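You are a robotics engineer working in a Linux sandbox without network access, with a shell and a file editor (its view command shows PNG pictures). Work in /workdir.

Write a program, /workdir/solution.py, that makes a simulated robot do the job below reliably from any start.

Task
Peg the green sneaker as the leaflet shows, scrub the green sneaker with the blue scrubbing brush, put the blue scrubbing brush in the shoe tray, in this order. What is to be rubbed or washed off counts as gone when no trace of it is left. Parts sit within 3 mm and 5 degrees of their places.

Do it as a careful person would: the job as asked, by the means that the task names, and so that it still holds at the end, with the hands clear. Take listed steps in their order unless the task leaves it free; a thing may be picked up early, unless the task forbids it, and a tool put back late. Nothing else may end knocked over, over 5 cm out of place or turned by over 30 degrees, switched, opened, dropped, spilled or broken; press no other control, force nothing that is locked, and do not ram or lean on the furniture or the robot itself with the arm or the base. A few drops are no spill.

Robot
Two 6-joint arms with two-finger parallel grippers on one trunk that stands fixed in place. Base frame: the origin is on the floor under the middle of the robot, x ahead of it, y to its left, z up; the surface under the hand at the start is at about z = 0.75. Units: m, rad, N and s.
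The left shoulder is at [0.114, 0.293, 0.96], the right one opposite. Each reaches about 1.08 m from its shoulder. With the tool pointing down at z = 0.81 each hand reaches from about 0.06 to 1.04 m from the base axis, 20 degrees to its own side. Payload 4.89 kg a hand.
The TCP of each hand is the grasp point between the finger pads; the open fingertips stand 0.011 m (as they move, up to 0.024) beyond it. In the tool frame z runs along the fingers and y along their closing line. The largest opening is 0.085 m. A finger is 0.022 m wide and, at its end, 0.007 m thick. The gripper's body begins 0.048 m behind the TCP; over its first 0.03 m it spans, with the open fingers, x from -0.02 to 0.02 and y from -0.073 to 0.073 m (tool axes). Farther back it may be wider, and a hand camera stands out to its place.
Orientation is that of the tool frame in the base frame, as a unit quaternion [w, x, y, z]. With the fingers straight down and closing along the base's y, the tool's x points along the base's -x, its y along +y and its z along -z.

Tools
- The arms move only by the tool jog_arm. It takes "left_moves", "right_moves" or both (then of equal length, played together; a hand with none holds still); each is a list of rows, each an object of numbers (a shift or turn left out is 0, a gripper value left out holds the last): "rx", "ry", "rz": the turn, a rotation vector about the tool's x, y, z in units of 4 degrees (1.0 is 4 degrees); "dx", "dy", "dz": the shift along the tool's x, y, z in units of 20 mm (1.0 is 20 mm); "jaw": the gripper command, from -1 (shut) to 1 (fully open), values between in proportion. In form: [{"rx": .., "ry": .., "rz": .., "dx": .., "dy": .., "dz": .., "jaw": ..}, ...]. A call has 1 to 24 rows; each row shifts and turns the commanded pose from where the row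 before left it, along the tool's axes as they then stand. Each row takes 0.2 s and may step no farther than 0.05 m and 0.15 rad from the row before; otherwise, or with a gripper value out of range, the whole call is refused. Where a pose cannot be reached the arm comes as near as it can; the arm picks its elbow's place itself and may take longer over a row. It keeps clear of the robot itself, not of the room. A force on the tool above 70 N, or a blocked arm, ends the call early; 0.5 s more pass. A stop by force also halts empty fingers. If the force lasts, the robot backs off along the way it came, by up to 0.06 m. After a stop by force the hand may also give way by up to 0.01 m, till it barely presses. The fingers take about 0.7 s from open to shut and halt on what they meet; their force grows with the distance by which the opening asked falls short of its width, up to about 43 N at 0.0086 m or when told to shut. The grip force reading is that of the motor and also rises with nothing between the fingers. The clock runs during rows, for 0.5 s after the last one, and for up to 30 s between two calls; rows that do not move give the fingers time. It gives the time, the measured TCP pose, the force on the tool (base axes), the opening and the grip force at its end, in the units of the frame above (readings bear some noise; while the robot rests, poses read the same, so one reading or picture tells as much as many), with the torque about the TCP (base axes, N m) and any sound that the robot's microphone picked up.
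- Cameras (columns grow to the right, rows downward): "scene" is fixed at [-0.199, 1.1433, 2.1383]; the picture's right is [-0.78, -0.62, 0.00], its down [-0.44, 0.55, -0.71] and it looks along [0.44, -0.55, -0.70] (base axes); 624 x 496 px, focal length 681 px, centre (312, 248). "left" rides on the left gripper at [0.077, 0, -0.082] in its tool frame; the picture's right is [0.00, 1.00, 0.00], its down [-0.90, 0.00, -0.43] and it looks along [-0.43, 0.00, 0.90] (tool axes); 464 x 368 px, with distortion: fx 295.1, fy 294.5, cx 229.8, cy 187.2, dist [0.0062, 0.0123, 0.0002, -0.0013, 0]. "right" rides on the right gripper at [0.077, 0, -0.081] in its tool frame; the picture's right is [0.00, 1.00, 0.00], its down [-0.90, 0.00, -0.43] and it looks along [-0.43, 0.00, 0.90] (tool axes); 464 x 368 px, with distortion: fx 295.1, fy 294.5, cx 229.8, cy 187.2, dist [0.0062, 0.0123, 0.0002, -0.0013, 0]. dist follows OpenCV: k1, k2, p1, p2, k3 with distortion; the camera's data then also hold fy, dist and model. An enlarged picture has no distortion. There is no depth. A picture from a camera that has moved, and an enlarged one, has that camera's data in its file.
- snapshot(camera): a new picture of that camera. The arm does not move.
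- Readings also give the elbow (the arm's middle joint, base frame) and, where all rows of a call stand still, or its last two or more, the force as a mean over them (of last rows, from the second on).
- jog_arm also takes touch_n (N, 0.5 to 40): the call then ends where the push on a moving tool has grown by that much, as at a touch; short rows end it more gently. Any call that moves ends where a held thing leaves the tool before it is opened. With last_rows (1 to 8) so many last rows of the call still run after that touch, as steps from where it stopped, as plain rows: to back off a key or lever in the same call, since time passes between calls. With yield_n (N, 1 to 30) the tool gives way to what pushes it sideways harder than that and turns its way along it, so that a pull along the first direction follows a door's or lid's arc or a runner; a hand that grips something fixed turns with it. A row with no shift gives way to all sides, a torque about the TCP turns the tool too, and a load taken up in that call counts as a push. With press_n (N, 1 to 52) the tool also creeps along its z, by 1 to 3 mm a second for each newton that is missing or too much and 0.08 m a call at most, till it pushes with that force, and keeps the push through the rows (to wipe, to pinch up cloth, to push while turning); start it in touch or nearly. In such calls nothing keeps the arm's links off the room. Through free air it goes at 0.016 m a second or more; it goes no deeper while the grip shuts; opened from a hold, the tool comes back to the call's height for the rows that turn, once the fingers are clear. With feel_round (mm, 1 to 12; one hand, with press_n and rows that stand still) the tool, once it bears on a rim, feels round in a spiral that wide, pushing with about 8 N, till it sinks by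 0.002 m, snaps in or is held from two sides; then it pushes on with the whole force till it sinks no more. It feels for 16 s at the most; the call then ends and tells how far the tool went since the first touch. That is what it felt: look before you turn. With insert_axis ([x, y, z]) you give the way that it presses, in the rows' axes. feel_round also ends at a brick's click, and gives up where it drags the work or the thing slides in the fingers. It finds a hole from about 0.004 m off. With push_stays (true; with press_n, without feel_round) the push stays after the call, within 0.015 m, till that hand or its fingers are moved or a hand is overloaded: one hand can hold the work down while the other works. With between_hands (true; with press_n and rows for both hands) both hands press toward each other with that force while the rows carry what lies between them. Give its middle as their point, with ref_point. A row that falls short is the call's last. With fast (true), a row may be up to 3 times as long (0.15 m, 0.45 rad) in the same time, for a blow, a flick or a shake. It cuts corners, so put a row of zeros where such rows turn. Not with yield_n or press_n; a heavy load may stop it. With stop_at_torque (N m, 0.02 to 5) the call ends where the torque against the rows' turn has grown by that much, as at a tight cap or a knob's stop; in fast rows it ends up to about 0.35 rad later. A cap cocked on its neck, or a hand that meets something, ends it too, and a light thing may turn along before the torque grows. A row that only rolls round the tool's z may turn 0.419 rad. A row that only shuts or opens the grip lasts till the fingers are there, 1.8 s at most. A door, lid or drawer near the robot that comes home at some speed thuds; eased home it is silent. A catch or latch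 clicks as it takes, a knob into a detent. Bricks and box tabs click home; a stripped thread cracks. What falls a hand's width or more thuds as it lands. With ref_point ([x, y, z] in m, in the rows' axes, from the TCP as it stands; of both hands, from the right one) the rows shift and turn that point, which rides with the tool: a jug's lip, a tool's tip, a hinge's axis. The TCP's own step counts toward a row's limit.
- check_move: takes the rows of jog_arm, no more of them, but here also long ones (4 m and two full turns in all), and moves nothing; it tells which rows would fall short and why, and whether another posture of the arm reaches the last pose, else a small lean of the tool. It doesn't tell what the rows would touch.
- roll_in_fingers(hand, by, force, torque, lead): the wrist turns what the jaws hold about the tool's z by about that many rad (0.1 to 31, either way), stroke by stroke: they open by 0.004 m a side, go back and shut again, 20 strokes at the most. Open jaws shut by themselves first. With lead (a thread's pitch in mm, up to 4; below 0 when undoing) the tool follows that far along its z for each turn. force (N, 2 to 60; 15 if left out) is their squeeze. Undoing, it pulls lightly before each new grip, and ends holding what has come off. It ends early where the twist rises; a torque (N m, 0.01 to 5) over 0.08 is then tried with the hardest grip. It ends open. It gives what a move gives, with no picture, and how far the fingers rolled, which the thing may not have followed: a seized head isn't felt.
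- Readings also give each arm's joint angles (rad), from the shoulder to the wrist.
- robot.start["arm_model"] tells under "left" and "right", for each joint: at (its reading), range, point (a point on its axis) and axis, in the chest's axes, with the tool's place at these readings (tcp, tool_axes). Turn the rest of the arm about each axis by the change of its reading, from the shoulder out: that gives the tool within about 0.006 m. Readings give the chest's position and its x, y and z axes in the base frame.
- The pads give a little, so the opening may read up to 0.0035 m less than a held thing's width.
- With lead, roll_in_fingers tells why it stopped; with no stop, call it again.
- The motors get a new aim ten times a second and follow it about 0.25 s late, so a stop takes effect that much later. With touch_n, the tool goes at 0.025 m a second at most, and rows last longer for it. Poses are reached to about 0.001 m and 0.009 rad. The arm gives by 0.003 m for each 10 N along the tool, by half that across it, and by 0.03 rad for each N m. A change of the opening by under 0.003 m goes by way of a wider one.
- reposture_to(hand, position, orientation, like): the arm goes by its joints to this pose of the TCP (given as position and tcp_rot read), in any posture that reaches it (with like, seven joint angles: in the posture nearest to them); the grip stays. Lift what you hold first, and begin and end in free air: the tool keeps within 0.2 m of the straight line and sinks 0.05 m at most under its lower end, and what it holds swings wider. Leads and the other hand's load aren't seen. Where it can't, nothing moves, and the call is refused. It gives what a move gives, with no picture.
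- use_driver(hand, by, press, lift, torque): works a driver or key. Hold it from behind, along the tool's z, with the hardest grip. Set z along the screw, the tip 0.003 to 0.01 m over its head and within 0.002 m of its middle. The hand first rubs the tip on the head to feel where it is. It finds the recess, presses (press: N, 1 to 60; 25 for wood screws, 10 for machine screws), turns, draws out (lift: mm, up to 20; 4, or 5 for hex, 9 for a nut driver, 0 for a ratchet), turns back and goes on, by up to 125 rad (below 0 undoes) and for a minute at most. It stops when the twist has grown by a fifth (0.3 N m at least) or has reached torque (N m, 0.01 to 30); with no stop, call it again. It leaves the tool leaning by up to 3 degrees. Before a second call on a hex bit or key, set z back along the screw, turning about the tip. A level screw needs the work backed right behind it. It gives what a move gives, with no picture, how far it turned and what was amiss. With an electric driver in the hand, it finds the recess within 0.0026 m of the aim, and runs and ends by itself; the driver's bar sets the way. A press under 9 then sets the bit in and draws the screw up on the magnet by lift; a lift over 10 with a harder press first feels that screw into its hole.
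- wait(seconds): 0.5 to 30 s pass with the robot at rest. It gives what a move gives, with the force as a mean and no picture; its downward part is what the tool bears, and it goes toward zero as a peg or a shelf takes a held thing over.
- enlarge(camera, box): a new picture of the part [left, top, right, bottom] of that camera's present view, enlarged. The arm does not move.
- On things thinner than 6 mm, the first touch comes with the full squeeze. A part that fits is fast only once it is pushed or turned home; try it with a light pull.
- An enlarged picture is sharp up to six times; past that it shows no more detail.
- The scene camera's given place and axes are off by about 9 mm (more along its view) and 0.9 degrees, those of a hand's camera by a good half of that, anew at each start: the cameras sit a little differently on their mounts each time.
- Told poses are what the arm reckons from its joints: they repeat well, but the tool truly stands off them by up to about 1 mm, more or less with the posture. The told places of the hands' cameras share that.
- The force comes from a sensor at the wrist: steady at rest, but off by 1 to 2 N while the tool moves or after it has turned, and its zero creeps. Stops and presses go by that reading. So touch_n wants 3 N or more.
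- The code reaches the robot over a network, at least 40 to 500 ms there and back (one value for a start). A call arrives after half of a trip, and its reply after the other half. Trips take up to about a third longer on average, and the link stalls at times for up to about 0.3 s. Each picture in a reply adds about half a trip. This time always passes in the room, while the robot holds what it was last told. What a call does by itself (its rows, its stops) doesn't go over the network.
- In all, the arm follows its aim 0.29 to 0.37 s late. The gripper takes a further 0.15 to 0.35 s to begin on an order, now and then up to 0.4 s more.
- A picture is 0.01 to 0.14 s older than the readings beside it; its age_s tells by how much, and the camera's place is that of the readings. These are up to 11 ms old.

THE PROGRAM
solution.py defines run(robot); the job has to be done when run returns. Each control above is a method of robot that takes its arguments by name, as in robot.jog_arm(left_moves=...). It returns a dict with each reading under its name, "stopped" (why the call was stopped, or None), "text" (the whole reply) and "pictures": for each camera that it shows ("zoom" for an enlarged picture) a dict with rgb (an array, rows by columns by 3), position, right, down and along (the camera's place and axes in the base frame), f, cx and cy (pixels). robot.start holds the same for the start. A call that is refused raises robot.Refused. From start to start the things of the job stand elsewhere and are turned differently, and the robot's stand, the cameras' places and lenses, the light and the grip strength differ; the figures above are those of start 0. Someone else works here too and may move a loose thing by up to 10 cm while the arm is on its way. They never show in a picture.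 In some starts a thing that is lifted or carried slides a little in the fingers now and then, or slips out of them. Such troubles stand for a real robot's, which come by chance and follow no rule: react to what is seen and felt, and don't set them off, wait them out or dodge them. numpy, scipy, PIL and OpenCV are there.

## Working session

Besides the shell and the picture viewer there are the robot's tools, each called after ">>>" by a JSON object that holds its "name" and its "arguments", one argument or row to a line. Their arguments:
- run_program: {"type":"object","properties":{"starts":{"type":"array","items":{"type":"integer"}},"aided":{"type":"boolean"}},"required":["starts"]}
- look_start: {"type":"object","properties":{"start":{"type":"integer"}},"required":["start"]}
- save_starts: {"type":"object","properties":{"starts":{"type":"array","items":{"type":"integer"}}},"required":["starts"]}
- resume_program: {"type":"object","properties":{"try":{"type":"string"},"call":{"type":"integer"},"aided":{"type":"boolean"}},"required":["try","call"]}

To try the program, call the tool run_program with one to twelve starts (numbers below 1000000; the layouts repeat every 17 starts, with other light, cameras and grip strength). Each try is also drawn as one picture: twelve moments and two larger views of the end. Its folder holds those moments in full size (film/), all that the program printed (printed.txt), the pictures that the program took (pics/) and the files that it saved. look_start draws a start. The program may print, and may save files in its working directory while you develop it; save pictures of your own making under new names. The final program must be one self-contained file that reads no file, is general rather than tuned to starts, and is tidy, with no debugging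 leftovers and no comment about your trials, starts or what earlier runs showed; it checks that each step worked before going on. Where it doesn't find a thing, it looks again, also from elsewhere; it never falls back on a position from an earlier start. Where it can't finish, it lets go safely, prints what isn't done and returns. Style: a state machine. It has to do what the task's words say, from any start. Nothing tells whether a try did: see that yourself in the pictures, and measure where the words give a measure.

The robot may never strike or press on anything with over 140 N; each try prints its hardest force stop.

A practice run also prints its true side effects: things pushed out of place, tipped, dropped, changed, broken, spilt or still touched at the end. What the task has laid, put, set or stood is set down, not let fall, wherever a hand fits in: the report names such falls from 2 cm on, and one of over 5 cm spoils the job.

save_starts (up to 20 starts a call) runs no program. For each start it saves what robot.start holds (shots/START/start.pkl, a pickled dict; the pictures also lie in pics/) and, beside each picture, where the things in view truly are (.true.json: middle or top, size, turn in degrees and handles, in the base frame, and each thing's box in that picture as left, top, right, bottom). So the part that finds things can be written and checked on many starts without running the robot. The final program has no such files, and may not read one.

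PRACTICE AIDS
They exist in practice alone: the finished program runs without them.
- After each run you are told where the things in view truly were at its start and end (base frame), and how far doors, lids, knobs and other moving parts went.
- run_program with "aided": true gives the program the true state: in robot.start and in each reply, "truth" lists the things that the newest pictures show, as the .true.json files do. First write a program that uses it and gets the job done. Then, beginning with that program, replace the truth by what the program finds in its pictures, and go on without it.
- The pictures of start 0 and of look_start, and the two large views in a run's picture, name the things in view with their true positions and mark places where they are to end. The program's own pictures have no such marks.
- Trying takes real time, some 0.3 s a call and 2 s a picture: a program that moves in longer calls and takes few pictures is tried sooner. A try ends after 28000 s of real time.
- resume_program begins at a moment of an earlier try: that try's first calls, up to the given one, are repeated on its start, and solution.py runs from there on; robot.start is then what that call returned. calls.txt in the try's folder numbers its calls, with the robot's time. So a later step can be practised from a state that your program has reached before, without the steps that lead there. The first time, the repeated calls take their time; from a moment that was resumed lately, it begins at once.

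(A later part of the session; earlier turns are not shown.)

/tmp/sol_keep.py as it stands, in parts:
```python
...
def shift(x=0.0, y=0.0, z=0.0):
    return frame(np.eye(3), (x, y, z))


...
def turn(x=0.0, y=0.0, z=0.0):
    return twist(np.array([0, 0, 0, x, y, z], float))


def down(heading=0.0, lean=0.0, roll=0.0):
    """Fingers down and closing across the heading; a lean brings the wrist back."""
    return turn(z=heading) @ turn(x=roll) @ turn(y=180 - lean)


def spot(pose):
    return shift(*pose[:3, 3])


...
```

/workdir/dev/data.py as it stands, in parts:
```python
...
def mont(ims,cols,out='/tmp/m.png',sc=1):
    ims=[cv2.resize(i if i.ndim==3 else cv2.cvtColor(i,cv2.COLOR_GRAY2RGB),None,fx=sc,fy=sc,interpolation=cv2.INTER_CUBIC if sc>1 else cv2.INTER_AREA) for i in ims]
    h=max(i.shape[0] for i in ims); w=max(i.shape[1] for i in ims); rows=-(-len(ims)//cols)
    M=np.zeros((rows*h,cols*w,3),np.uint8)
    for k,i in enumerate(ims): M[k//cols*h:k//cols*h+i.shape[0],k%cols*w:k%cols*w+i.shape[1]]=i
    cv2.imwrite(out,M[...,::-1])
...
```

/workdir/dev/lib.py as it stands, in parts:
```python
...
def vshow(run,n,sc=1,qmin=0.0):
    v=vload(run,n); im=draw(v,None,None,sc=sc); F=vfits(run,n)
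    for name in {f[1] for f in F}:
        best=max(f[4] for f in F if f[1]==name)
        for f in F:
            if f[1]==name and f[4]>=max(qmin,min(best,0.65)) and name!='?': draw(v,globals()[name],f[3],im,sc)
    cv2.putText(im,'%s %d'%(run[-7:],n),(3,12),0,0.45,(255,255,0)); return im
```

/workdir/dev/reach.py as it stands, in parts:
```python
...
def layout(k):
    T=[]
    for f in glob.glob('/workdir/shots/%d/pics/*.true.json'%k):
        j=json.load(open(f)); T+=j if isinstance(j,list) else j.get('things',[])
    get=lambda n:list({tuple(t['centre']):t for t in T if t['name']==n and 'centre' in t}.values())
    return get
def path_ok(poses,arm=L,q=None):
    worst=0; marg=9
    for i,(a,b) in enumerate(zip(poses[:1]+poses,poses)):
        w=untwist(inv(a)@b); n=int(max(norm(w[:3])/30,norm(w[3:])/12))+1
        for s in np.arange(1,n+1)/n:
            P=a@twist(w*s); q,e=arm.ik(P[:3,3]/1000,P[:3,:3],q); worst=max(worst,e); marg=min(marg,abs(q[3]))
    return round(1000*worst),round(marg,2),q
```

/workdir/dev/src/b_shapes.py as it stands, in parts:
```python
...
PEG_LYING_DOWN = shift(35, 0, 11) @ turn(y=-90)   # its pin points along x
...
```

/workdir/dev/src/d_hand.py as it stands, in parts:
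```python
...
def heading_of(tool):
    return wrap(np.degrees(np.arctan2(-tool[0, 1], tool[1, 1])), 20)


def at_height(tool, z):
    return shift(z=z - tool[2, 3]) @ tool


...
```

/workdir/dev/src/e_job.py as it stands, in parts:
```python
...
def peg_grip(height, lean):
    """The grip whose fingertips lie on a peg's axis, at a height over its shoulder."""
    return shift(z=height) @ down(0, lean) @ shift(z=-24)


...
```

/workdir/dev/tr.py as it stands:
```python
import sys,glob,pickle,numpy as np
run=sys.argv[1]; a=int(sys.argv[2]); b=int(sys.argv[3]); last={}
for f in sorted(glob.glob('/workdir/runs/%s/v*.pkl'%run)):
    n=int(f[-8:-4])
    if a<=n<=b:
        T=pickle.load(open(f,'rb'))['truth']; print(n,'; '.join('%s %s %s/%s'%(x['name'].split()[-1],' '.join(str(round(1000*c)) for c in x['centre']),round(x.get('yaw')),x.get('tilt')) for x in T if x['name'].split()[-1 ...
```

```bash
cd /workdir/dev; ./st 043_start85; grep -n "" /dev/null; awk '/FORCED/{c++} c>=2' /workdir/runs/043_start85/log.txt | head -40 | cut -c1-230; cat lib.py | head -60
```

```text
0:survey 17:check_bars 19:take_bar 28:set_bar [28  FORCED DROP] [30  SETBACK the left hand lost what it held] 33:check_bars 35:retrieve_bar 48:take_bar 57:set_bar 66:check_bars 68:take_bar 80:take_bar 89:set_bar 97:check_bars 99:check_sneaker 101:take_sneaker 107:lay_sneaker 121:check_sneaker 123:check_pegs 125:take_peg 137:set_peg [138  FORCED DROP] [140  SETBACK the left hand lost what it held] 143:check_pegs 145:retrieve_peg [169  SETBACK what has fallen wasn't seen] 171:check_pegs 173:retrieve_peg [197  SETBACK what has fallen wasn't seen] 199:check_pegs 201:retrieve_peg [225  SETBACK what has fallen wasn't seen] 227:check_pegs 229:retrieve_peg [253  SETBACK what has fallen wasn't seen] 255:check_pegs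 257:retrieve_peg [281  SETBACK what has fallen wasn't seen] 283:check_pegs t=454.4
 138  223.5 FORCED DROP
 139  226.1    jog l 9   [645.8 294.2 880.1] F [3.3, 0.0, -0.2] M [0.0, 0.53, -0.12] gap 0.0374 0.0  
 140  227.7    jog l 1  -1.0 [645.9 294.2 880.2] F [3.3, 0.3, 0.0] M [-0.04, 0.54, -0.13] gap 0.0 23.4  
 140  227.7 SETBACK the left hand lost what it held
 141  228.7    jog r 1   [ 429.1 -559.8 1079.5] F [-0.1, 0.3, 0.1] M [-0.04, 0.0, -0.02] gap 0.0853 0.1  
 142  229.7    jog l 1   [645.9 294.2 880.1] F [3.4, 0.3, -0.1] M [-0.05, 0.54, -0.12] gap 0.0 23.3  
 143  231.1    jog l 3   [645.8 293.7 919.7] F [2.5, 0.6, -0.3] M [-0.1, 0.41, -0.12] gap 0.0 23.7  
 143  231.1 STATE check_pegs
 144  233.5    jog l 8   [ 552.9  124.2 1040.4] F [0.1, 0.4, -0.6] M [-0.05, 0.01, -0.02] gap 0.0 23.4  
 145  233.5    snapshot cradle [615, 115, 779] -90.0/0; bar [614, 64, 763] 90.0/0; bar [615, 214, 763] 90.0/0; peg [888, 283, 802] -85.0/0; peg [894, 218, 802] -85.0/0; peg [687, 294, 798] -123.0/0; sneaker [612, 114, 822] -90.0/8
 145  233.5      fit PEG (659.7 110.0 773.7 | yaw -90.0 tilt 0.1) q 0.00 d [ 0.  0.  0.  0.  0. -0.]
 145  233.5      fit PEG (559.8 -49.3 773.8 | yaw -90.0 tilt 0.1) q 0.00 d [ 0.  0.  0.  0.  0. -0.]
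 145  233.5      fit PEG (592.1 277.4 773.6 | yaw -90.0 tilt 0.1) q 0.00 d [ 0.  0.  0.  0.  0. -0.]
 145  233.5 STATE retrieve_peg
 146  236.3    jog l 8   [ 660.6  420.3 1066.6] F [-1.7, -0.2, -1.8] M [0.05, -0.27, -0.01] gap 0.0 23.8  
 147  236.3    snapshot cradle [615, 115, 779] -90.0/0; bar [614, 64, 763] 90.0/0; bar [615, 214, 763] 90.0/0; peg [888, 283, 802] -85.0/0; peg [894, 218, 802] -85.0/0; peg [687, 294, 798] -123.0/0; sneaker [612, 114, 822] -90.0/8
 147  236.3      fit TRAY (642.2 446.3 749.8 | yaw -179.8 tilt 0.0) q 0.77 d [-0.3  1.7 -0.2  0.   0.   3.2]
 147  236.3      fit TRAY (726.1 446.6 749.9 | yaw -179.8 tilt 0.0) q 0.60 d [ 0.  -2.6 -0.1  0.   0.   3.2]
 147  236.3      detect TRAY 2
 148  238.3    jog l 4   [670.8 293.9 977.6] F [-1.6, -0.2, -1.7] M [0.03, -0.23, 0.0] gap 0.0 23.5  
 149  238.3    snapshot cradle [615, 115, 779] -90.0/0; bar [614, 64, 763] 90.0/0; bar [615, 214, 763] 90.0/0; peg [888, 283, 802] -85.0/0; peg [894, 218, 802] -85.0/0; peg [687, 294, 798] -123.0/0; sneaker [612, 114, 822] -90.0/8
 149  238.3      askew 3 0.3s
 150  241.8    jog l 10   [699.8 340.6 975.2] F [3.9, 0.1, -0.2] M [-0.03, 0.6, -0.19] gap 0.0 23.4  
 151  241.8    snapshot cradle [615, 115, 779] -90.0/0; bar [614, 64, 763] 90.0/0; bar [615, 214, 763] 90.0/0; peg [888, 283, 802] -85.0/0; peg [894, 218, 802] -85.0/0; peg [687, 294, 798] -123.0/0; sneaker [612, 114, 822] -90.0/8
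 151  241.8      fit LYING_PEG (711.0 292.6 772.1 | yaw -3.8 tilt 5.7) q 0.36 d [-0.8 -2.9 -0.2  0.6  0.1 -7.3]
 151  241.8      fit LYING_PEG (711.1 292.4 772.9 | yaw -4.6 tilt 4.6) q 0.36 d [ 2.2 -0.8 -9.4  0.3  0.5 -2.3]
 151  241.8      fit LYING_PEG (788.7 150.9 790.7 | yaw -173.9 tilt 2.7) q 0.42 d [ 0.2 -2.   2.7 -1.   4.2  3. ]
 152  244.2    jog l 6   [ 580.6  298.2 1037.1] F [1.0, 0.3, -1.4] M [-0.04, 0.16, -0.02] gap 0.0 23.5  
 153  244.2    snapshot cradle [615, 115, 779] -90.0/0; bar [614, 64, 763] 90.0/0; bar [615, 214, 763] 90.0/0; peg [888, 283, 802] -85.0/0; peg [894, 218, 802] -85.0/0; peg [687, 294, 798] -123.0/0; sneaker [612, 114, 822] -90.0/8
 153  244.2      askew 8 0.3s
 154  247.6    jog l 10   [718.7 335.  965.3] F [4.8, 0.5, 0.8] M [-0.06, 0.74, -0.25] gap 0.0 23.6  
 155  247.6    snapshot cradle [615, 115, 779] -90.0/0; bar [614, 64, 763] 90.0/0; bar [615, 214, 763] 90.0/0; peg [888, 283, 802] -85.0/0; peg [894, 218, 802] -85.0/0; peg [687, 294, 798] -123.0/0; sneaker [612, 114, 822] -90.0/8
 155  247.6      fit LYING_PEG (707.2 286.9 758.8 | yaw -15.4 tilt 22.6) q 0.49 d [ 2.2 -2.9 -2.  -7.4  0.5 -3.4]
 155  247.6      fit LYING_PEG (707.8 289.1 760.1 | yaw 165.6 tilt 20.8) q 0.49 d [ 5.1 -0.2  4.1 -2.8 -1.7 -0.6]
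 155  247.6      fit LYING_PEG (707.3 288.9 760.0 | yaw -12.6 tilt 21.1) q 0.51 d [ 9.  -0.8 -6.5 -1.  -1.9 -1.6]
 155  247.6      fit LYING_PEG (708.1 288.4 758.6 | yaw -13.6 tilt 20.4) q 0.53 d [-7.2 -1.6 -3.9 -1.6 18.3 -3.6]
 155  247.6      fit LYING_PEG (707.1 287.1 759.7 | yaw -14.5 tilt 22.5) q 0.51 d [ -4.3  -3.2 -11.5  -7.7  20.3  -3.4]
 155  247.6      fit LYING_PEG (707.5 291.6 761.0 | yaw -11.3 tilt 22.5) q 0.48 d [  1.6   0.8 -22.2   8.1  20.2  -3.5]
 155  247.6      fit LYING_PEG (695.4 290.7 770.8 | yaw -13.0 tilt 7.9) q 0.33 d [  9.9  -1.6 -14.7  -8.3  -0.2  -2.2]
 155  247.6      fit LYING_PEG (708.9 291.6 757.6 | yaw -10.0 tilt 22.4) q 0.47 d [ 5.9  1.4 -0.9  6.7 20.8 -2.4]
import sys; sys.path.insert(0,"/workdir/dev")
import glob,pickle,os,sys,time
exec(''.join(open(f).read() for f in sorted(glob.glob('/workdir/dev/src/[a-d]_*.py'))))
from data import load,SUR,mont,things
np.set_printoptions(precision=2,suppress=True,linewidth=170)
MOUNT=frame(np.array([[0,1,0],[-0.9028,0,-0.43],[-0.43,0,0.9028]]).T,(76.8,0,-82))
def mk(p,corr=np.eye(4),gap=85): return View(p,corr,MOUNT,gap)
def draw(view,shape,pose,im=None,sc=2,col=(255,0,255)):
    if im is None:
        im=view.rgb.copy(); c,_=cv2.findContours(255-view.free,cv2.RETR_LIST,cv2.CHAIN_APPROX_NONE); cv2.drawContours(im,c,-1,(255,0,0),1)
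        im=cv2.resize(im,None,fx=sc,fy=sc,interpolation=cv2.INTER_CUBIC)
    if shape is not None:
      P,N,T=edge_samples(view,shape,pose)
      for u in view.project(apply(pose,P)): cv2.circle(im,tuple(((u+0.5)*sc-0.5).round().astype(int).tolist()),0 if sc<2 else 1,col,-1)
    return im
def tpose(t,z,dyaw=0): return shift(t['centre'][0]*1000,t['centre'][1]*1000,z)@turn(z=t['yaw']+dyaw)
def cals():
    if os.path.exists('/workdir/dev/cal2.pkl'): return pickle.load(open('/workdir/dev/cal2.pkl','rb'))
    C={}
    for d in SUR:
        S=load(d); C[d]=dict(l=calibrate([mk(S[k]) for k in 'o0 o1 s0 s1 s2 s3 s4 s5 s6 s7 c0 c1 c2 r0 r2'.split()])[0],r=calibrate([mk(S['b%d'%k]) for k in range(6)])[0])
    pickle.dump(C,open('/workdir/dev/cal2.pkl','wb')); return C
def vload(run,n,pre='v'):
    d=pickle.load(open('/workdir/runs/%s/%s%04d.pkl'%(run,pre,n),'rb')); p=dict(d['pic']); p['rgb']=cv2.imdecode(p['rgb'],1); v=View(p,d['corr'],d['mount'],d['gap']); v.truth=d['truth']; v.gap=d['gap']; return v
def vfits(run,n): return [f for f in pickle.load(open('/workdir/runs/%s/fits.pkl'%run,'rb')) if f[0]==n]
def vshow(run,n,sc=1,qmin=0.0):
    v=vload(run,n); im=draw(v,None,None,sc=sc); F=vfits(run,n)
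    for name in {f[1] for f in F}:
        best=max(f[4] for f in F if f[1]==name)
        for f in F:
            if f[1]==name and f[4]>=max(qmin,min(best,0.65)) and name!='?': draw(v,globals()[name],f[3],im,sc)
    cv2.putText(im,'%s %d'%(run[-7:],n),(3,12),0,0.45,(255,255,0)); return im
```

```bash
cd /workdir/dev; for s in 86 87 88 89 90 91 92; do echo "== $s"; ./st 043_start$s | sed 's/.*take_sneaker//' | cut -c1-700; done; cat py; cat data.py | grep -n "def mont" -A8
```

```text
== 86
 85:lay_sneaker 99:check_sneaker 101:check_pegs 103:take_peg 115:set_peg [116  FORCED DROP] [118  SETBACK the left hand lost what it held] 121:check_pegs 123:retrieve_peg [133  SETBACK the left hand met something on its way down] 136:check_pegs 138:retrieve_peg [148  SETBACK the left hand met something on its way down] 151:check_pegs 153:retrieve_peg [163  SETBACK the left hand met something on its way down] 166:check_pegs 168:retrieve_peg [178  SETBACK the left hand met something on its way down] 181:check_pegs 183:retrieve_peg [193  SETBACK the left hand met something on its way down] 196:check_pegs t=299.5
== 87
 133:lay_sneaker 139:check_sneaker 141:check_pegs 143:take_peg 157:set_peg [157  FORCED DROP] [159  SETBACK the left hand lost what it held] 162:check_pegs 164:retrieve_peg 180:retrieve_peg 186:stand_peg [190  SETBACK the left hand can't get where it has to] 193:retrieve_peg 199:stand_peg [203  SETBACK the left hand can't get where it has to] 206:retrieve_peg 212:stand_peg [216  SETBACK the left hand can't get where it has to] 219:retrieve_peg 225:stand_peg [229  SETBACK the left hand can't get where it has to] 232:retrieve_peg 238:stand_peg [242  SETBACK the left hand can't get where it has to] 245:retrieve_peg t=469.7
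== 88
 104:lay_sneaker 118:check_sneaker 120:check_pegs 122:take_peg 134:set_peg [135  FORCED DROP] [137  SETBACK the left hand lost what it held] 140:check_pegs 142:retrieve_peg [166  SETBACK what has fallen wasn't seen] 168:check_pegs 170:retrieve_peg [194  SETBACK what has fallen wasn't seen] 196:check_pegs 198:retrieve_peg [222  SETBACK what has fallen wasn't seen] 224:check_pegs 226:retrieve_peg [248  SETBACK what has fallen wasn't seen] 250:check_pegs 252:retrieve_peg [264  SETBACK the left hand gripped 33 mm of nothing known] 267:check_pegs t=501.4
== 89
 80:lay_sneaker 94:check_sneaker 96:check_pegs 98:take_peg 110:set_peg [111  FORCED DROP] [113  SETBACK the left hand lost what it held] 116:check_pegs 118:retrieve_peg [140  SETBACK what has fallen wasn't seen] 142:check_pegs 144:retrieve_peg [168  SETBACK what has fallen wasn't seen] 170:check_pegs 172:retrieve_peg 188:retrieve_peg 205:retrieve_peg 212:stand_peg 230:take_peg 243:set_peg 254:check_pegs 256:take_peg 268:set_peg 279:check_pegs 281:take_peg 293:set_peg 304:check_pegs 306:take_brush 326:hand_over [327  FORCED DROP] [329  SETBACK the right hand lost what it held] 331:retrieve_brush [351  SETBACK what has fallen wasn't seen] 353:retrieve_brush [371  SETBACK what has fallen wasn't
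== 90
 130:lay_sneaker 142:check_sneaker 144:check_pegs 146:take_peg 158:set_peg [159  FORCED DROP] [161  SETBACK the left hand lost what it held] 164:check_pegs 166:retrieve_peg [195  SETBACK something is in the left hand's way] 199:check_pegs 201:retrieve_peg 232:retrieve_peg 248:retrieve_peg 255:stand_peg 273:take_peg 286:set_peg 297:check_pegs 299:take_peg 311:set_peg 322:check_pegs 324:take_peg [338  SETBACK what was looked for wasn't seen] 340:check_pegs 342:take_peg [356  SETBACK what was looked for wasn't seen] 358:check_pegs 360:take_peg [374  SETBACK what was looked for wasn't seen] 376:check_pegs 378:take_peg [392  SETBACK what was looked for wasn't seen] 394:check_pegs 396:take_peg [41
== 91
 106:lay_sneaker 120:check_sneaker 122:check_pegs 124:take_peg 136:set_peg [136  FORCED DROP] [138  SETBACK the left hand lost what it held] 141:check_pegs 143:retrieve_peg 158:retrieve_peg 164:stand_peg [168  SETBACK the left hand can't get where it has to] 171:retrieve_peg 177:stand_peg [183  SETBACK the left hand can't get where it has to] 186:retrieve_peg 193:stand_peg [199  SETBACK the left hand can't get where it has to] 202:retrieve_peg 209:stand_peg [213  SETBACK the left hand can't get where it has to] 216:retrieve_peg 222:stand_peg [226  SETBACK the left hand can't get where it has to] 229:retrieve_peg t=487.5
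== 92
 106:lay_sneaker 120:check_sneaker 122:check_pegs 124:take_peg 136:set_peg [137  FORCED DROP] [139  SETBACK the left hand lost what it held] 142:check_pegs 144:retrieve_peg [154  SETBACK the left hand met something on its way down] 157:check_pegs 159:retrieve_peg [169  SETBACK the left hand met something on its way down] 172:check_pegs 174:retrieve_peg [184  SETBACK the left hand met something on its way down] 187:check_pegs 189:retrieve_peg [199  SETBACK the left hand met something on its way down] 202:check_pegs 204:retrieve_peg [214  SETBACK the left hand met something on its way down] 217:check_pegs t=316.7
#!/bin/bash
# py : run python code from stdin with lib loaded
cd /workdir/dev; (echo "from lib import *"; cat) > /workdir/dev/_t$$.py; python _t$$.py; rm -f _t$$.py
8:def mont(ims,cols,out='/tmp/m.png',sc=1):
9-    ims=[cv2.resize(i if i.ndim==3 else cv2.cvtColor(i,cv2.COLOR_GRAY2RGB),None,fx=sc,fy=sc,interpolation=cv2.INTER_CUBIC if sc>1 else cv2.INTER_AREA) for i in ims]
10-    h=max(i.shape[0] for i in ims); w=max(i.shape[1] for i in ims); rows=-(-len(ims)//cols)
11-    M=np.zeros((rows*h,cols*w,3),np.uint8)
12-    for k,i in enumerate(ims): M[k//cols*h:k//cols*h+i.shape[0],k%cols*w:k%cols*w+i.shape[1]]=i
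13-    cv2.imwrite(out,M[...,::-1])
14-def things(S,n): return sorted([t for t in S['truth'] if t['name']==n],key=lambda t:t['centre'][0])
15-def scatter(x,y,c,xr,yr,s=5,step=10):
16-    im=np.full((int((yr[1]-yr[0])*s),int((xr[1]-xr[0])*s),3),255,np.uint8)
```

```bash
cd /workdir/dev; ./py <<'E'
ims=[]
for run,ns in (('043_start85',(149,151)),('043_start86',(127,129)),('043_start88',(146,148)),('043_start89',(122,124)),('043_start90',(170,172)),('043_start92',(148,150))):
    for n in ns:
        try: ims.append(vshow(run,n,1,0.6))
        except Exception as e: print(run,n,e)
mont(ims,4)
E
python tr.py 043_start89 113 130 peg; python tr.py 043_start90 160 330 peg | awk 'NR%3==0'
```

```text
118 peg 835 183 802 -90/0; peg 835 118 802 -90/0; peg 596 190 798 -142/0
120 peg 835 183 802 -90/0; peg 835 118 802 -90/0; peg 596 190 798 -142/0
122 peg 835 183 802 -90/0; peg 835 118 802 -90/0; peg 596 190 798 -142/0
124 peg 835 183 802 -90/0; peg 835 118 802 -90/0; peg 596 190 798 -142/0
126 peg 835 183 802 -90/0; peg 835 118 802 -90/0; peg 596 190 798 -142/0
128 peg 835 183 802 -90/0; peg 835 118 802 -90/0; peg 596 190 798 -142/0
130 peg 835 183 802 -90/0; peg 835 118 802 -90/0; peg 596 190 798 -142/0
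170 peg 838 188 802 -86/0; peg 842 123 802 -86/0; peg 641 198 798 -110/0
176 peg 838 188 802 -86/0; peg 842 123 802 -86/0; peg 641 198 798 -110/0
182 peg 838 188 802 -86/0; peg 842 123 802 -86/0; peg 641 198 798 -110/0
188 peg 838 188 802 -86/0; peg 842 123 802 -86/0; peg 641 198 798 -110/0
201 peg 838 188 802 -86/0; peg 842 123 802 -86/0; peg 641 198 798 -110/0
207 peg 838 188 802 -86/0; peg 842 123 802 -86/0; peg 641 198 798 -110/0
213 peg 838 188 802 -86/0; peg 842 123 802 -86/0; peg 641 198 798 -110/0
219 peg 838 188 802 -86/0; peg 842 123 802 -86/0; peg 641 198 798 -110/0
234 peg 615 339 765 -93/90; peg 842 123 802 -86/0; peg 641 198 798 -110/0
251 peg 619 338 765 90/90; peg 842 123 802 -86/0; peg 641 198 798 -110/0
259 peg 619 338 765 90/90; peg 842 123 802 -86/0; peg 641 198 798 -110/0
281 peg 847 60 802 -97/0; peg 843 123 802 -85/0; peg 641 198 798 -110/0
299 peg 540 179 800 -168/0; peg 843 123 802 -85/0; peg 594 194 765 -92/90
314 peg 540 179 800 -168/0; peg 510 -159 846 18/0; peg 594 194 765 -92/90
327 peg 540 179 800 -168/0; peg 510 -148 800 18/0; peg 594 194 765 -92/90
```

View /tmp/m.png

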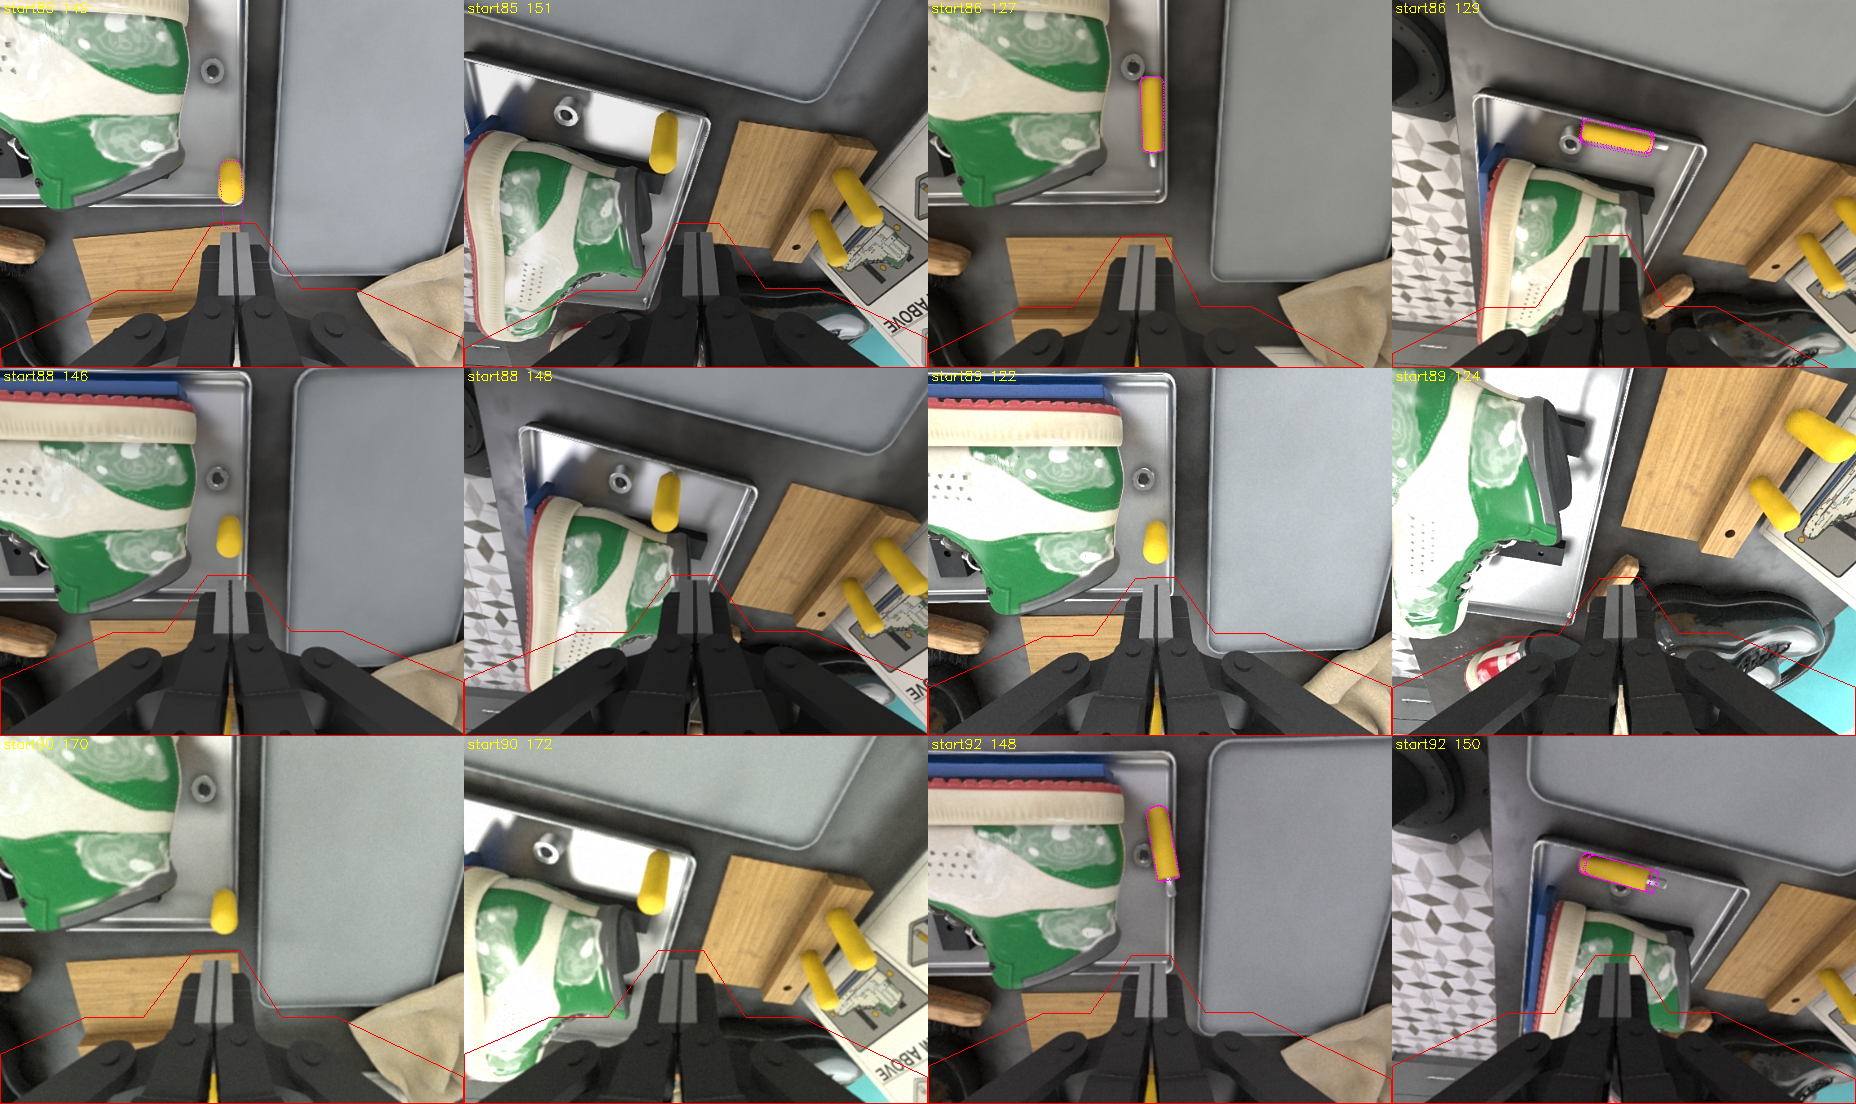

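```bash
cd /workdir/dev; W=200 ./lg 043_start92 144 156 | grep -v "q 0.[0-5]"; echo; W=200 ./lg 043_start86 127 133 | grep -v "q 0.[0-5]"; echo; W=330 ./lg 043_start87 164 192 | grep -v " fit "; python tr.py 043_start87 160 180 peg;python tr.py 043_start91 140 160 peg
```

```text
 144 210.5 STATE retrieve_peg
 145 213.1 jog l 9 [ 660.4 419.9 1066.1] F [-0.6,-0.5,-0.6] M [0.05,-0.1,-0.02] gap 0.0 22.0 
 146 213.1 fit TRAY (660.1 397.1 750.1 | yaw 0.1 tilt 0.0) q 0.81 d [ 6.1 -2.9 0.1 -0. -0. 0.1]
 146 213.1 fit TRAY (682.0 397.2 750.1 | yaw 0.1 tilt 0.0) q 0.68 d [-0. -2.8 0.1 -0. -0. 0.1]
 147 215.1 jog l 5 [628.9 240.4 977.1] F [0.0,-0.1,-0.5] M [-0.02,-0.01,-0.02] gap 0.0 22.2 
 148 215.1 askew 9 0.2s
 149 218.0 jog l 10 [573.5 293.3 964.9] F [0.8,0.7,0.2] M [-0.01,0.22,0.01] gap 0.0 21.9 
 150 218.0 fit LYING_PEG (586.1 248.5 767.6 | yaw 10.7 tilt 22.7) q 0.97 d [ 1.6 0.7 5.6 5.9 -7.2 0.5]
 150 218.0 fit LYING_PEG (586.3 247.3 767.6 | yaw 10.8 tilt 23.4) q 0.96 d [ 0.8 -0.5 3. -1.2 -0.6 0.5]
 150 218.0 fit LYING_PEG (586.1 248.4 767.6 | yaw 10.8 tilt 22.9) q 0.95 d [-0.1 0. 0.8 0.3 2.5 0.3]
 150 218.0 fit LYING_PEG (586.2 248.3 767.7 | yaw 10.8 tilt 22.8) q 0.96 d [-1.4 -0.9 -1.7 -3.7 4.4 0.2]
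 150 218.0 fit LYING_PEG (585.5 248.5 767.4 | yaw -169.7 tilt 22.0) q 0.91 d [-11.6 -0.1 3.4 0.8 18.3 2.6]
 150 218.0 fit LYING_PEG (592.9 249.1 770.3 | yaw 10.0 tilt 21.1) q 0.70 d [-14.9 0.4 3.2 2.9 -19. -3.6]
 150 218.0 fit LYING_PEG (591.0 249.5 769.7 | yaw 10.1 tilt 21.3) q 0.72 d [-14.7 -0.6 -11.3 -0.6 -17.4 -0.4]
 150 218.0 fit LYING_PEG (592.4 249.5 770.1 | yaw 10.1 tilt 21.1) q 0.70 d [-16.3 0.3 8.9 1. -20.4 -2.7]
 151 219.8 jog l 1 -0.15294117647058825 [573.5 293.3 964.8] F [0.7,0.9,0.1] M [-0.06,0.19,0.0] gap 0.036 0.0 
 152 223.1 jog l 13 [599.4 250.6 872.3] F [-0.3,-1.2,-0.2] M [0.12,-0.11,0.03] gap 0.036 0.1 
 153 224.2 jog l 2 [599.9 250.7 836.9] F [-0.4,-0.8,-0.4] M [0.08,-0.1,0.0] gap 0.036 0.1 
 154 225.9 jog l 7 {'touch_n': 5} [599.7 251.1 818.8] F [0.2,-0.1,0.1] M [0.01,0.03,0.0] gap 0.036 0.0 row 6 (left touch 
 154 225.9 SETBACK the left hand met something on its way down
 155 226.8 jog r 1 [ 429.4 -560.6 1079.9] F [-0.3,0.1,0.2] M [-0.02,-0.02,0.0] gap 0.0851 0.1 
 156 227.7 jog l 1 [599.8 251. 818.9] F [0.2,-0.1,0.0] M [0.02,0.03,0.02] gap 0.036 0.0 

 127 187.6 askew 11 0.3s
 128 190.7 jog l 10 [602.7 343.4 969.2] F [1.0,-0.6,-1.1] M [0.07,0.11,-0.01] gap 0.0 21.0 
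 129 190.7 fit LYING_PEG (616.5 297.5 758.7 | yaw 0.7 tilt 7.5) q 0.78 d [ 3.6 -0.9 -5.8 -1.5 -9.9 0.9]
 129 190.7 fit LYING_PEG (617.2 299.7 757.6 | yaw -0.6 tilt 10.6) q 0.76 d [ 7.2 1.6 -10.2 8.9 -17. 1.2]
 129 190.7 fit LYING_PEG (616.5 296.7 759.0 | yaw 0.7 tilt 7.9) q 0.77 d [-0.2 0.2 -0.3 1.2 1.2 0.1]
 129 190.7 fit LYING_PEG (617.3 296.7 757.3 | yaw -0.3 tilt 6.2) q 0.78 d [ 0.5 1.9 -1.8 5.4 -1.5 -1.3]
 129 190.7 fit LYING_PEG (615.4 297.6 760.7 | yaw -179.7 tilt 8.0) q 0.75 d [-17. 2.5 -15.8 3.8 -4.5 -0.6]
 129 190.7 fit LYING_PEG (615.7 297.5 763.7 | yaw -179.8 tilt 1.0) q 0.76 d [-17.6 0.3 -9.7 0. 1.3 -0.4]
 129 190.7 fit LYING_PEG (614.1 299.5 756.3 | yaw -179.2 tilt 11.5) q 0.74 d [-13.8 -0.7 -3.9 -6.4 -2.8 0.1]
 130 192.7 jog l 1 -0.15294117647058825 [602.8 343.3 969.2] F [1.4,0.2,-1.1] M [-0.04,0.15,-0.03] gap 0.036 0.0 
 131 196.1 jog l 13 [644.4 296.8 852.5] F [-0.5,0.4,0.3] M [-0.04,-0.08,0.0] gap 0.036 0.0 
 132 197.2 jog l 2 [644.9 296.8 817.3] F [-0.8,0.7,0.5] M [-0.09,-0.11,-0.01] gap 0.036 0.0 
 133 198.5 jog l 8 {'touch_n': 5} [645. 297.2 812.4] F [-0.3,1.3,0.4] M [-0.16,0.01,0.0] gap 0.036 0.1 row 3 (left touch 
 133 198.5 SETBACK the left hand met something on its way down

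 164 290.0 STATE retrieve_peg
 165 293.4 jog l 10 [ 661.6 419.6 1068. ] F [0.7,0.1,-1.2] M [-0.01,0.15,0.01] gap 0.0 17.8 
 167 297.3 jog l 8 [825.4 133.6 978.7] F [1.9,0.4,-1.8] M [-0.02,0.31,0.03] gap 0.0 18.0 
 168 297.3 askew 8 0.3s
 169 301.8 jog l 10 [819.1 151.5 964.2] F [-1.5,-1.2,-0.3] M [0.1,-0.14,0.11] gap 0.0 17.3 
 171 304.1 jog l 1 -0.15294117647058825 [819.1 151.6 964.2] F [-1.5,-1.4,-0.5] M [0.14,-0.15,0.11] gap 0.036 0.0 
 172 306.2 jog l 6 [832.2 105.3 853.1] F [-0.3,-0.8,0.1] M [0.08,0.0,0.03] gap 0.036 0.1 
 173 307.5 jog l 2 [832.2 105.2 817.7] F [-0.6,-0.9,0.2] M [0.07,-0.03,0.03] gap 0.036 0.1 
 174 309.8 jog l 7 {'touch_n': 5} [832. 105.2 783.4] F [-0.6,-0.1,-0.3] M [0.03,-0.1,0.0] gap 0.036 0.1 
 175 311.3 jog l 1 -1.0 [832.3 105.1 783.5] F [-0.2,0.1,0.5] M [-0.01,-0.08,-0.01] gap 0.0219 21.8 
 176 317.0 jog l 24 [710.5 295.2 834.6] F [1.5,0.6,-0.8] M [-0.01,0.16,-0.01] gap 0.0219 22.1 
 177 318.3 jog l 1 [710.2 295.2 809.6] F [1.1,1.6,-1.1] M [-0.16,0.11,-0.01] gap 0.0219 22.1 
 178 320.7 jog l 10 {'touch_n': 3.5} [709.9 295.1 783.8] F [-0.2,-0.1,-1.1] M [0.02,-0.02,-0.02] gap 0.0216 21.8 row 9 (left touch 
 179 322.2 jog l 1 -0.1623529411764706 [710. 295.1 783.8] F [0.3,-0.3,-0.4] M [0.07,0.03,-0.02] gap 0.0357 0.0 
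 180 323.8 jog l 4 [710.7 294.3 833.9] F [-0.2,0.2,0.0] M [-0.01,-0.05,-0.02] gap 0.0357 0.0 
 180 323.8 STATE retrieve_peg
 181 326.0 jog l 6 [ 719.7 293.8 1067.6] F [0.2,0.6,-0.4] M [-0.07,0.02,-0.02] gap 0.0357 0.1 
 183 328.0 jog l 3 [735.5 295. 978.1] F [-0.1,0.4,-0.5] M [-0.06,-0.03,0.01] gap 0.0357 0.1 
 184 328.0 askew 8 0.3s
 185 331.5 jog l 10 [696.2 341.4 961.1] F [-2.2,-2.3,0.9] M [0.31,-0.27,0.09] gap 0.0357 0.2 
 186 331.5 STATE stand_peg
 187 333.5 jog l 1 -0.05882352941176472 [696.2 341.2 961.1] F [-2.0,-2.2,1.0] M [0.31,-0.25,0.08] gap 0.0405 0.2 
 188 339.2 jog l 24 [696.3 305.8 952.9] F [2.3,1.7,-0.9] M [-0.12,0.17,-0.13] gap 0.0405 0.1 
 189 341.8 jog l 12 [695.9 295.5 950.2] F [2.0,2.2,-1.5] M [-0.08,-0.05,-0.22] gap 0.0405 0.0 
 189 341.8 REACH ,0.0,2.112,3.229,1.529,3.06] | left_elbow: [0.205,0.4178,1.3591] | left hand out of reach,approached as far as the arm can: row 9 (row 9: joint 6 at its end (1 is at the shoulder); short by 0.001 m and 0.052 rad) | right_position: [0.4289,-0.5597,1.0808] | right_tcp_rot: [-0.001,0.0,1.0,0.0] | right_contact_forc
 190 343.1 jog l 3 [695.9 296.8 914.3] F [2.7,2.2,-1.1] M [-0.08,0.06,-0.21] gap 0.0405 0.1 
 190 343.1 REACH 0.0,2.136,3.344,1.524,3.058] | left_elbow: [0.2379,0.4188,1.346] | left hand out of reach,approached as far as the arm can: row 2 (row 2: joint 6 at its end (1 is at the shoulder); short by 0.036 m and 0.035 rad) | right_position: [0.4288,-0.5598,1.0808] | right_tcp_rot: [-0.001,0.0,1.0,0.0] | right_contact_forc
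 190 343.1 SETBACK the left hand can't get where it has to
 191 344.2 jog r 1 [ 428.9 -559.8 1080.8] F [0.2,0.3,0.0] M [-0.06,0.03,0.04] gap 0.0852 0.0 
 192 345.3 jog l 1 [695.9 296.8 914.2] F [3.0,2.5,-1.2] M [-0.1,0.09,-0.24] gap 0.0405 0.1 
164 peg 937 135 802 -90/0; peg 937 70 802 -90/0; peg 836 99 765 -156/90
166 peg 937 135 802 -90/0; peg 937 70 802 -90/0; peg 836 99 765 -156/90
168 peg 937 135 802 -90/0; peg 937 70 802 -90/0; peg 836 99 765 -156/90
170 peg 937 135 802 -90/0; peg 937 70 802 -90/0; peg 836 99 765 -156/90
143 peg 873 135 802 -86/0; peg 877 70 802 -86/0; peg 783 89 765 -150/90
145 peg 873 135 802 -86/0; peg 877 70 802 -86/0; peg 783 89 765 -150/90
147 peg 873 135 802 -86/0; peg 877 70 802 -86/0; peg 783 89 765 -150/90
149 peg 873 135 802 -86/0; peg 877 70 802 -86/0; peg 783 89 765 -150/90
160 peg 873 135 802 -86/0; peg 877 70 802 -86/0; peg 654 300 765 -90/90
```

```bash
cd /workdir/dev; cat reach.py | head -70; W=220 ./lg 043_start89 326 334 | grep -v " fit "; grep -h "snapshot" /workdir/runs/043_start89/log.txt | awk '$1>326' | grep -o "brush \[[^]]*\][^;]*" | uniq | head; W=260 ./lg 043_start89 390 412 | grep -v "q 0.[0-5]" | tail -22
```

```text
from lib import *
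exec(open('src/e_job.py').read())
import json
from kin import Arm
ST=pickle.load(open('/workdir/shots/0/start.pkl','rb')); L=Arm(ST,'left'); R=Arm(ST,'right')
def layout(k):
    T=[]
    for f in glob.glob('/workdir/shots/%d/pics/*.true.json'%k):
        j=json.load(open(f)); T+=j if isinstance(j,list) else j.get('things',[])
    get=lambda n:list({tuple(t['centre']):t for t in T if t['name']==n and 'centre' in t}.values())
    return get
def path_ok(poses,arm=L,q=None):
    worst=0; marg=9
    for i,(a,b) in enumerate(zip(poses[:1]+poses,poses)):
        w=untwist(inv(a)@b); n=int(max(norm(w[:3])/30,norm(w[3:])/12))+1
        for s in np.arange(1,n+1)/n:
            P=a@twist(w*s); q,e=arm.ik(P[:3,3]/1000,P[:3,:3],q); worst=max(worst,e); marg=min(marg,abs(q[3]))
    return round(1000*worst),round(marg,2),q
 326 520.9 jog r 1 -1.0 [ 519.9 -506.4 775.5] F [-0.6,0.6,-0.1] M [-0.06,-0.08,0.0] gap 0.0221 31.9 
 326 520.9 STATE hand_over
 327 522.2 jog r 3 [ 519.6 -506.4 814.8] F [-0.2,0.5,-1.7] M [-0.09,-0.04,-0.01] gap 0.0221 31.9 
 327 522.2 FORCED DROP
 328 526.8 jog r 19 [ 529.3 -330.6 1040.5] F [0.2,0.9,-0.8] M [-0.17,0.0,-0.04] gap 0.038 0.1 {'heard': 'thud'}
 329 528.3 jog r 1 -1.0 [ 529.3 -330.7 1040.6] F [0.1,0.6,0.0] M [-0.11,0.02,-0.03] gap 0.0 26.1 {'heard': 'thud,thud'}
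 329 528.3 SETBACK the right hand lost what it held
 330 529.2 jog r 1 [ 529.3 -330.7 1040.6] F [0.7,0.8,-0.9] M [-0.15,0.09,-0.03] gap 0.0 26.2 
 331 530.2 jog l 1 [ 603.9 353.6 1067.3] F [0.3,4.2,-0.4] M [-0.65,0.02,0.12] gap 0.0304 0.0 
 331 530.2 STATE retrieve_brush
 332 532.1 jog r 6 [ 430.6 -560.3 1079.5] F [0.4,1.1,-0.4] M [-0.18,0.04,-0.04] gap 0.0 26.1 
 333 533.2 jog l 2 [ 520.5 330.7 1078.5] F [0.6,4.5,-1.1] M [-0.67,0.06,0.08] gap 0.0304 0.0 
 334 535.1 jog r 6 [ 542.9 -330.3 1057.6] F [0.3,1.1,-0.4] M [-0.19,0.02,-0.01] gap 0.0 25.5 
brush [106, -232, 23] -157.0/49
brush [106, -232, 23] -157.0/48
brush [106, -232, 23] -157.0/47
brush [106, -232, 23] -157.0/46
brush [106, -232, 23] -157.0/45
brush [106, -231, 23] -157.0/45
brush [106, -231, 23] -157.0/44
brush [105, -228, 22] -157.0/32
brush [106, -226, 15] -161.0/0
 397 636.9 askew 0 1.3s
 398 640.9 jog r 4 [ 444.2 -315.9 1130.6] F [1.0,1.1,-0.7] M [-0.21,0.12,-0.05] gap 0.0 25.9 
 399 640.9 askew 0 1.3s
 400 644.0 jog r 4 [ 517.5 -460.6 1056.9] F [0.7,1.2,-0.6] M [-0.2,0.06,-0.03] gap 0.0 25.7 
 401 644.0 askew 0 1.4s
 402 647.6 jog r 6 [ 516.2 -199.7 1057.4] F [0.8,-0.1,-0.6] M [-0.02,0.1,-0.03] gap 0.0 25.8 
 403 647.6 askew 5 1.3s
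 404 651.9 jog r 10 [ 445. 17.4 1053.9] F [1.7,1.0,-0.9] M [-0.24,0.18,-0.12] gap 0.0 25.5 
 405 651.9 fit BRUSH_UP (466.3 -65.0 780.9 | yaw 90.1 tilt 31.5) q 0.66 d [ 0.3 1.2 1.5 -0.6 -1.5 1. ]
 405 651.9 fit BRUSH_UP (466.4 -65.1 780.3 | yaw 90.1 tilt 31.1) q 0.66 d [ 1.5 6.9 10.5 2.3 0.5 -0.4]
 405 651.9 fit BRUSH_UP (467.6 -64.8 769.9 | yaw 90.7 tilt 29.8) q 0.64 d [ 1.8 9.9 19. 4.9 -4.2 2.5]
 405 651.9 fit BRUSH_UP (466.6 -64.6 779.0 | yaw 90.2 tilt 31.0) q 0.69 d [ 2.9 9.8 16.4 4.5 1. -0.7]
 405 651.9 fit BRUSH_UP (467.6 -64.8 770.0 | yaw 90.7 tilt 29.9) q 0.64 d [ 2.2 9.9 18.9 4.6 -3.8 2.3]
 405 651.9 bristles_up True
 407 654.1 jog r 1 0.05882352941176472 [ 444.8 17.4 1053.9] F [1.2,0.8,-0.8] M [-0.21,0.13,-0.12] gap 0.0452 0.0 
 408 656.4 jog r 8 [482.2 -56.8 886.2] F [6.5,2.7,14.3] M [-0.42,-0.4,0.04] gap 0.0505 2.3 
 408 656.4 SETBACK something is in the right hand's way
 409 657.9 jog r 1 [482.2 -57.2 886. ] F [5.4,2.5,13.6] M [-0.44,-0.45,0.02] gap 0.0505 2.2 
 410 658.9 jog l 1 [ 520.1 330. 1080.6] F [0.6,4.6,-0.9] M [-0.7,0.06,0.05] gap 0.0304 0.0 
 411 660.2 jog r 3 [479.5 -56.6 921.3] F [1.1,2.5,-0.2] M [-0.36,0.13,0.11] gap 0.0455 0.3 
 412 661.1 jog r 1 [482.4 -57.1 927.2] F [1.2,2.6,0.6] M [-0.39,0.09,0.15] gap 0.0452 0.0 
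 412 661.1 STATE retrieve_brush
```

```bash
cd /workdir/dev; W=200 ./lg 043_start90 166 232 | grep "fit LYING" | grep -v "q 0.[0-5]" | cut -c1-110 | head -12; sed -n 1,60p kin.py; cat > /tmp/rr.py <<'E'
from reach import *
for k in (0,2,4,6,9,10,15,16):
    get=layout(k); t=get('shoe tray')[0]['centre']; out=[]
    for yaw in (0,-15,-25,-35,-45,-60):
        peg=shift(t[0]*1000,t[1]*1000,754)@turn(z=yaw)
        g=peg@PEG_LYING_DOWN@turn(z=180)@peg_grip(32,45)
        start=shift(t[0]*1000,t[1]*1000+40,960)@down(-75,15)
        top=at_height(g,950); mid=spot(top)@down((heading_of(top)-75)/2,0)
        up=shift(z=90)@g
        e,m,q=path_ok([start,mid,top,g,up]); e2,m2,q2=path_ok([up,up@turn(z=90),up@turn(z=180)],q=q); e3,m3,q3=path_ok([up,up@turn(z=-90),up@turn(z=-180)],q=q)
        out.append('%d: %d %.2f|%d %d'%(yaw,e,q[-2] if 0 else abs(q).max(),e2,e3))
    print(k,np.round(t,2),out)
E
cp /tmp/rr.py _r6.py; python _r6.py
```

```text
 192 316.3 fit LYING_PEG (485.1 53.1 793.0 | yaw 90.1 tilt 10.8) q 0.66 d [ 2.6 0.1 3.1 -0.6 5.4 -0.2]
 192 316.3 fit LYING_PEG (484.9 57.4 795.3 | yaw 89.9 tilt 12.3) q 0.65 d [-3.8 0.1 5.8 -2.1 7.2 -0.4]
 192 316.3 fit LYING_PEG (486.2 54.7 792.8 | yaw 89.8 tilt 15.2) q 0.64 d [-1.6 -0.5 7.2 -1.2 6.6 0.4]
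 192 316.3 fit LYING_PEG (485.9 58.5 792.0 | yaw 89.7 tilt 14.6) q 0.61 d [-7.5 -0.3 6. -1.9 6.3 0.2]
 223 365.2 fit LYING_PEG (866.4 186.1 778.9 | yaw -2.8 tilt 11.8) q 0.64 d [ 14.5 0.6 -14.9 -0.6 -7.2 0. ]
 223 365.2 fit LYING_PEG (866.6 188.8 779.0 | yaw -2.5 tilt 16.0) q 0.63 d [ 0.4 1.6 -0.2 8.2 -0.5 -0.3]
 223 365.2 fit LYING_PEG (865.6 188.7 780.0 | yaw 177.3 tilt 15.6) q 0.62 d [-7.3 -2.1 -8.1 -9.1 4.5 2.4]
import numpy as np, pickle
from scipy.spatial.transform import Rotation as Rot
from xlib import down
class Arm:
    def __init__(s,start,h):
        m=start['arm_model'][h]; s.at=np.array(m['at']); s.rng=np.array(m['range']); s.pt=np.array(m['point'])+start['chest position']; s.ax=np.array(m['axis'])
        s.tcp=np.array(m['tcp'])+start['chest position']; s.R=np.array(m['tool_axes']).T; s.J=[0,1,3,4,5,6]
    def fk(s,q):
        R=np.eye(3); t=np.zeros(3); P=[];A=[]
        for j in s.J:
            P.append(R@s.pt[j]+t); A.append(R@s.ax[j])
            Rj=Rot.from_rotvec(s.ax[j]*(q[j]-s.at[j])).as_matrix()
            t=R@(s.pt[j]-Rj@s.pt[j])+t; R=R@Rj
        return R@s.tcp+t,R@s.R,np.array(P),np.array(A)
    def ik(s,p,R,q=None,it=60):
        q=s.at.copy() if q is None else q.copy()
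        for i in range(it):
            pp,RR,P,A=s.fk(q); e=np.r_[p-pp,0.3*Rot.from_matrix(R@RR.T).as_rotvec()]
            if np.linalg.norm(e)<1e-4: break
            J=np.r_[np.cross(A,pp-P).T,0.3*A.T]
            dq=J.T@np.linalg.solve(J@J.T+1e-4*np.eye(6),e); dq*=min(1,0.3/np.abs(dq).max())
            q[s.J]+=dq; q=np.clip(q,s.rng[:,0],s.rng[:,1])
        return q,np.linalg.norm(e)
if __name__=='__main__':
    st=pickle.load(open('/workdir/shots/0/start.pkl','rb'))
    np.set_printoptions(precision=2,suppress=True,linewidth=150)
    L=Arm(st,'left')
    for p in [(0.937,0.005,0.83),(0.937,0.005,0.90),(0.885,0.07,0.77),(0.885,0.07,0.85),(0.937,0.285,0.9),(0.61,-0.2,0.9),(0.63,-0.2,0.98),(0.71,-0.04,0.98)]:
        for pitch in (0,10,20,30):
            az=np.degrees(np.arctan2(p[1]-0.42,p[0]-0.06))
            q,e=L.ik(np.array(p),down(0,pitch)); q2,e2=L.ik(np.array(p),down(az,pitch)); print(p,pitch,q,round(e,4),'| radial',q2[3].round(2),round(e2,4))
0 [0.66 0.44 0.76] ['0: 0 3.54|0 884', '-15: 0 3.38|0 793', '-25: 0 3.21|0 725', '-35: 0 3.00|0 653', '-45: 0 2.75|0 576', '-60: 0 2.36|0 464']
2 [0.71 0.3  0.76] ['0: 22 3.47|22 906', '-15: 0 3.44|0 885', '-25: 0 3.35|0 828', '-35: 0 3.22|0 766', '-45: 0 3.04|0 699', '-60: 0 2.70|0 588']
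4 [0.59 0.35 0.76] ['0: 0 3.67|0 927', '-15: 0 3.57|0 835', '-25: 0 3.43|0 768', '-35: 0 3.22|0 695', '-45: 0 2.98|0 618', '-60: 0 2.58|0 503']
6 [0.65 0.3  0.76] ['0: 18 3.57|18 901', '-15: 0 3.53|0 876', '-25: 0 3.43|0 816', '-35: 0 3.28|0 751', '-45: 0 3.08|0 680', '-60: 0 2.72|0 566']
9 [0.59 0.52 0.76] ['0: 0 3.53|0 818', '-15: 0 3.27|0 714', '-25: 0 3.03|0 638', '-35: 0 2.77|0 560', '-45: 0 2.51|0 485', '-60: 0 2.15|0 383']
10 [0.71 0.34 0.76] ['0: 0 3.48|0 941', '-15: 0 3.42|0 860', '-25: 0 3.31|0 801', '-35: 0 3.16|0 736', '-45: 0 2.96|0 665', '-60: 0 2.59|0 552']
15 [0.71 0.5  0.76] ['0: 0 3.42|0 867', '-15: 0 3.26|0 777', '-25: 0 3.08|0 710', '-35: 0 2.87|0 638', '-45: 0 2.62|0 562', '-60: 0 2.23|0 451']
16 [0.65 0.45 0.76] ['0: 0 3.54|0 878', '-15: 0 3.38|0 786', '-25: 0 3.20|0 718', '-35: 0 2.98|0 644', '-45: 0 2.73|0 568', '-60: 0 2.34|0 456']
```

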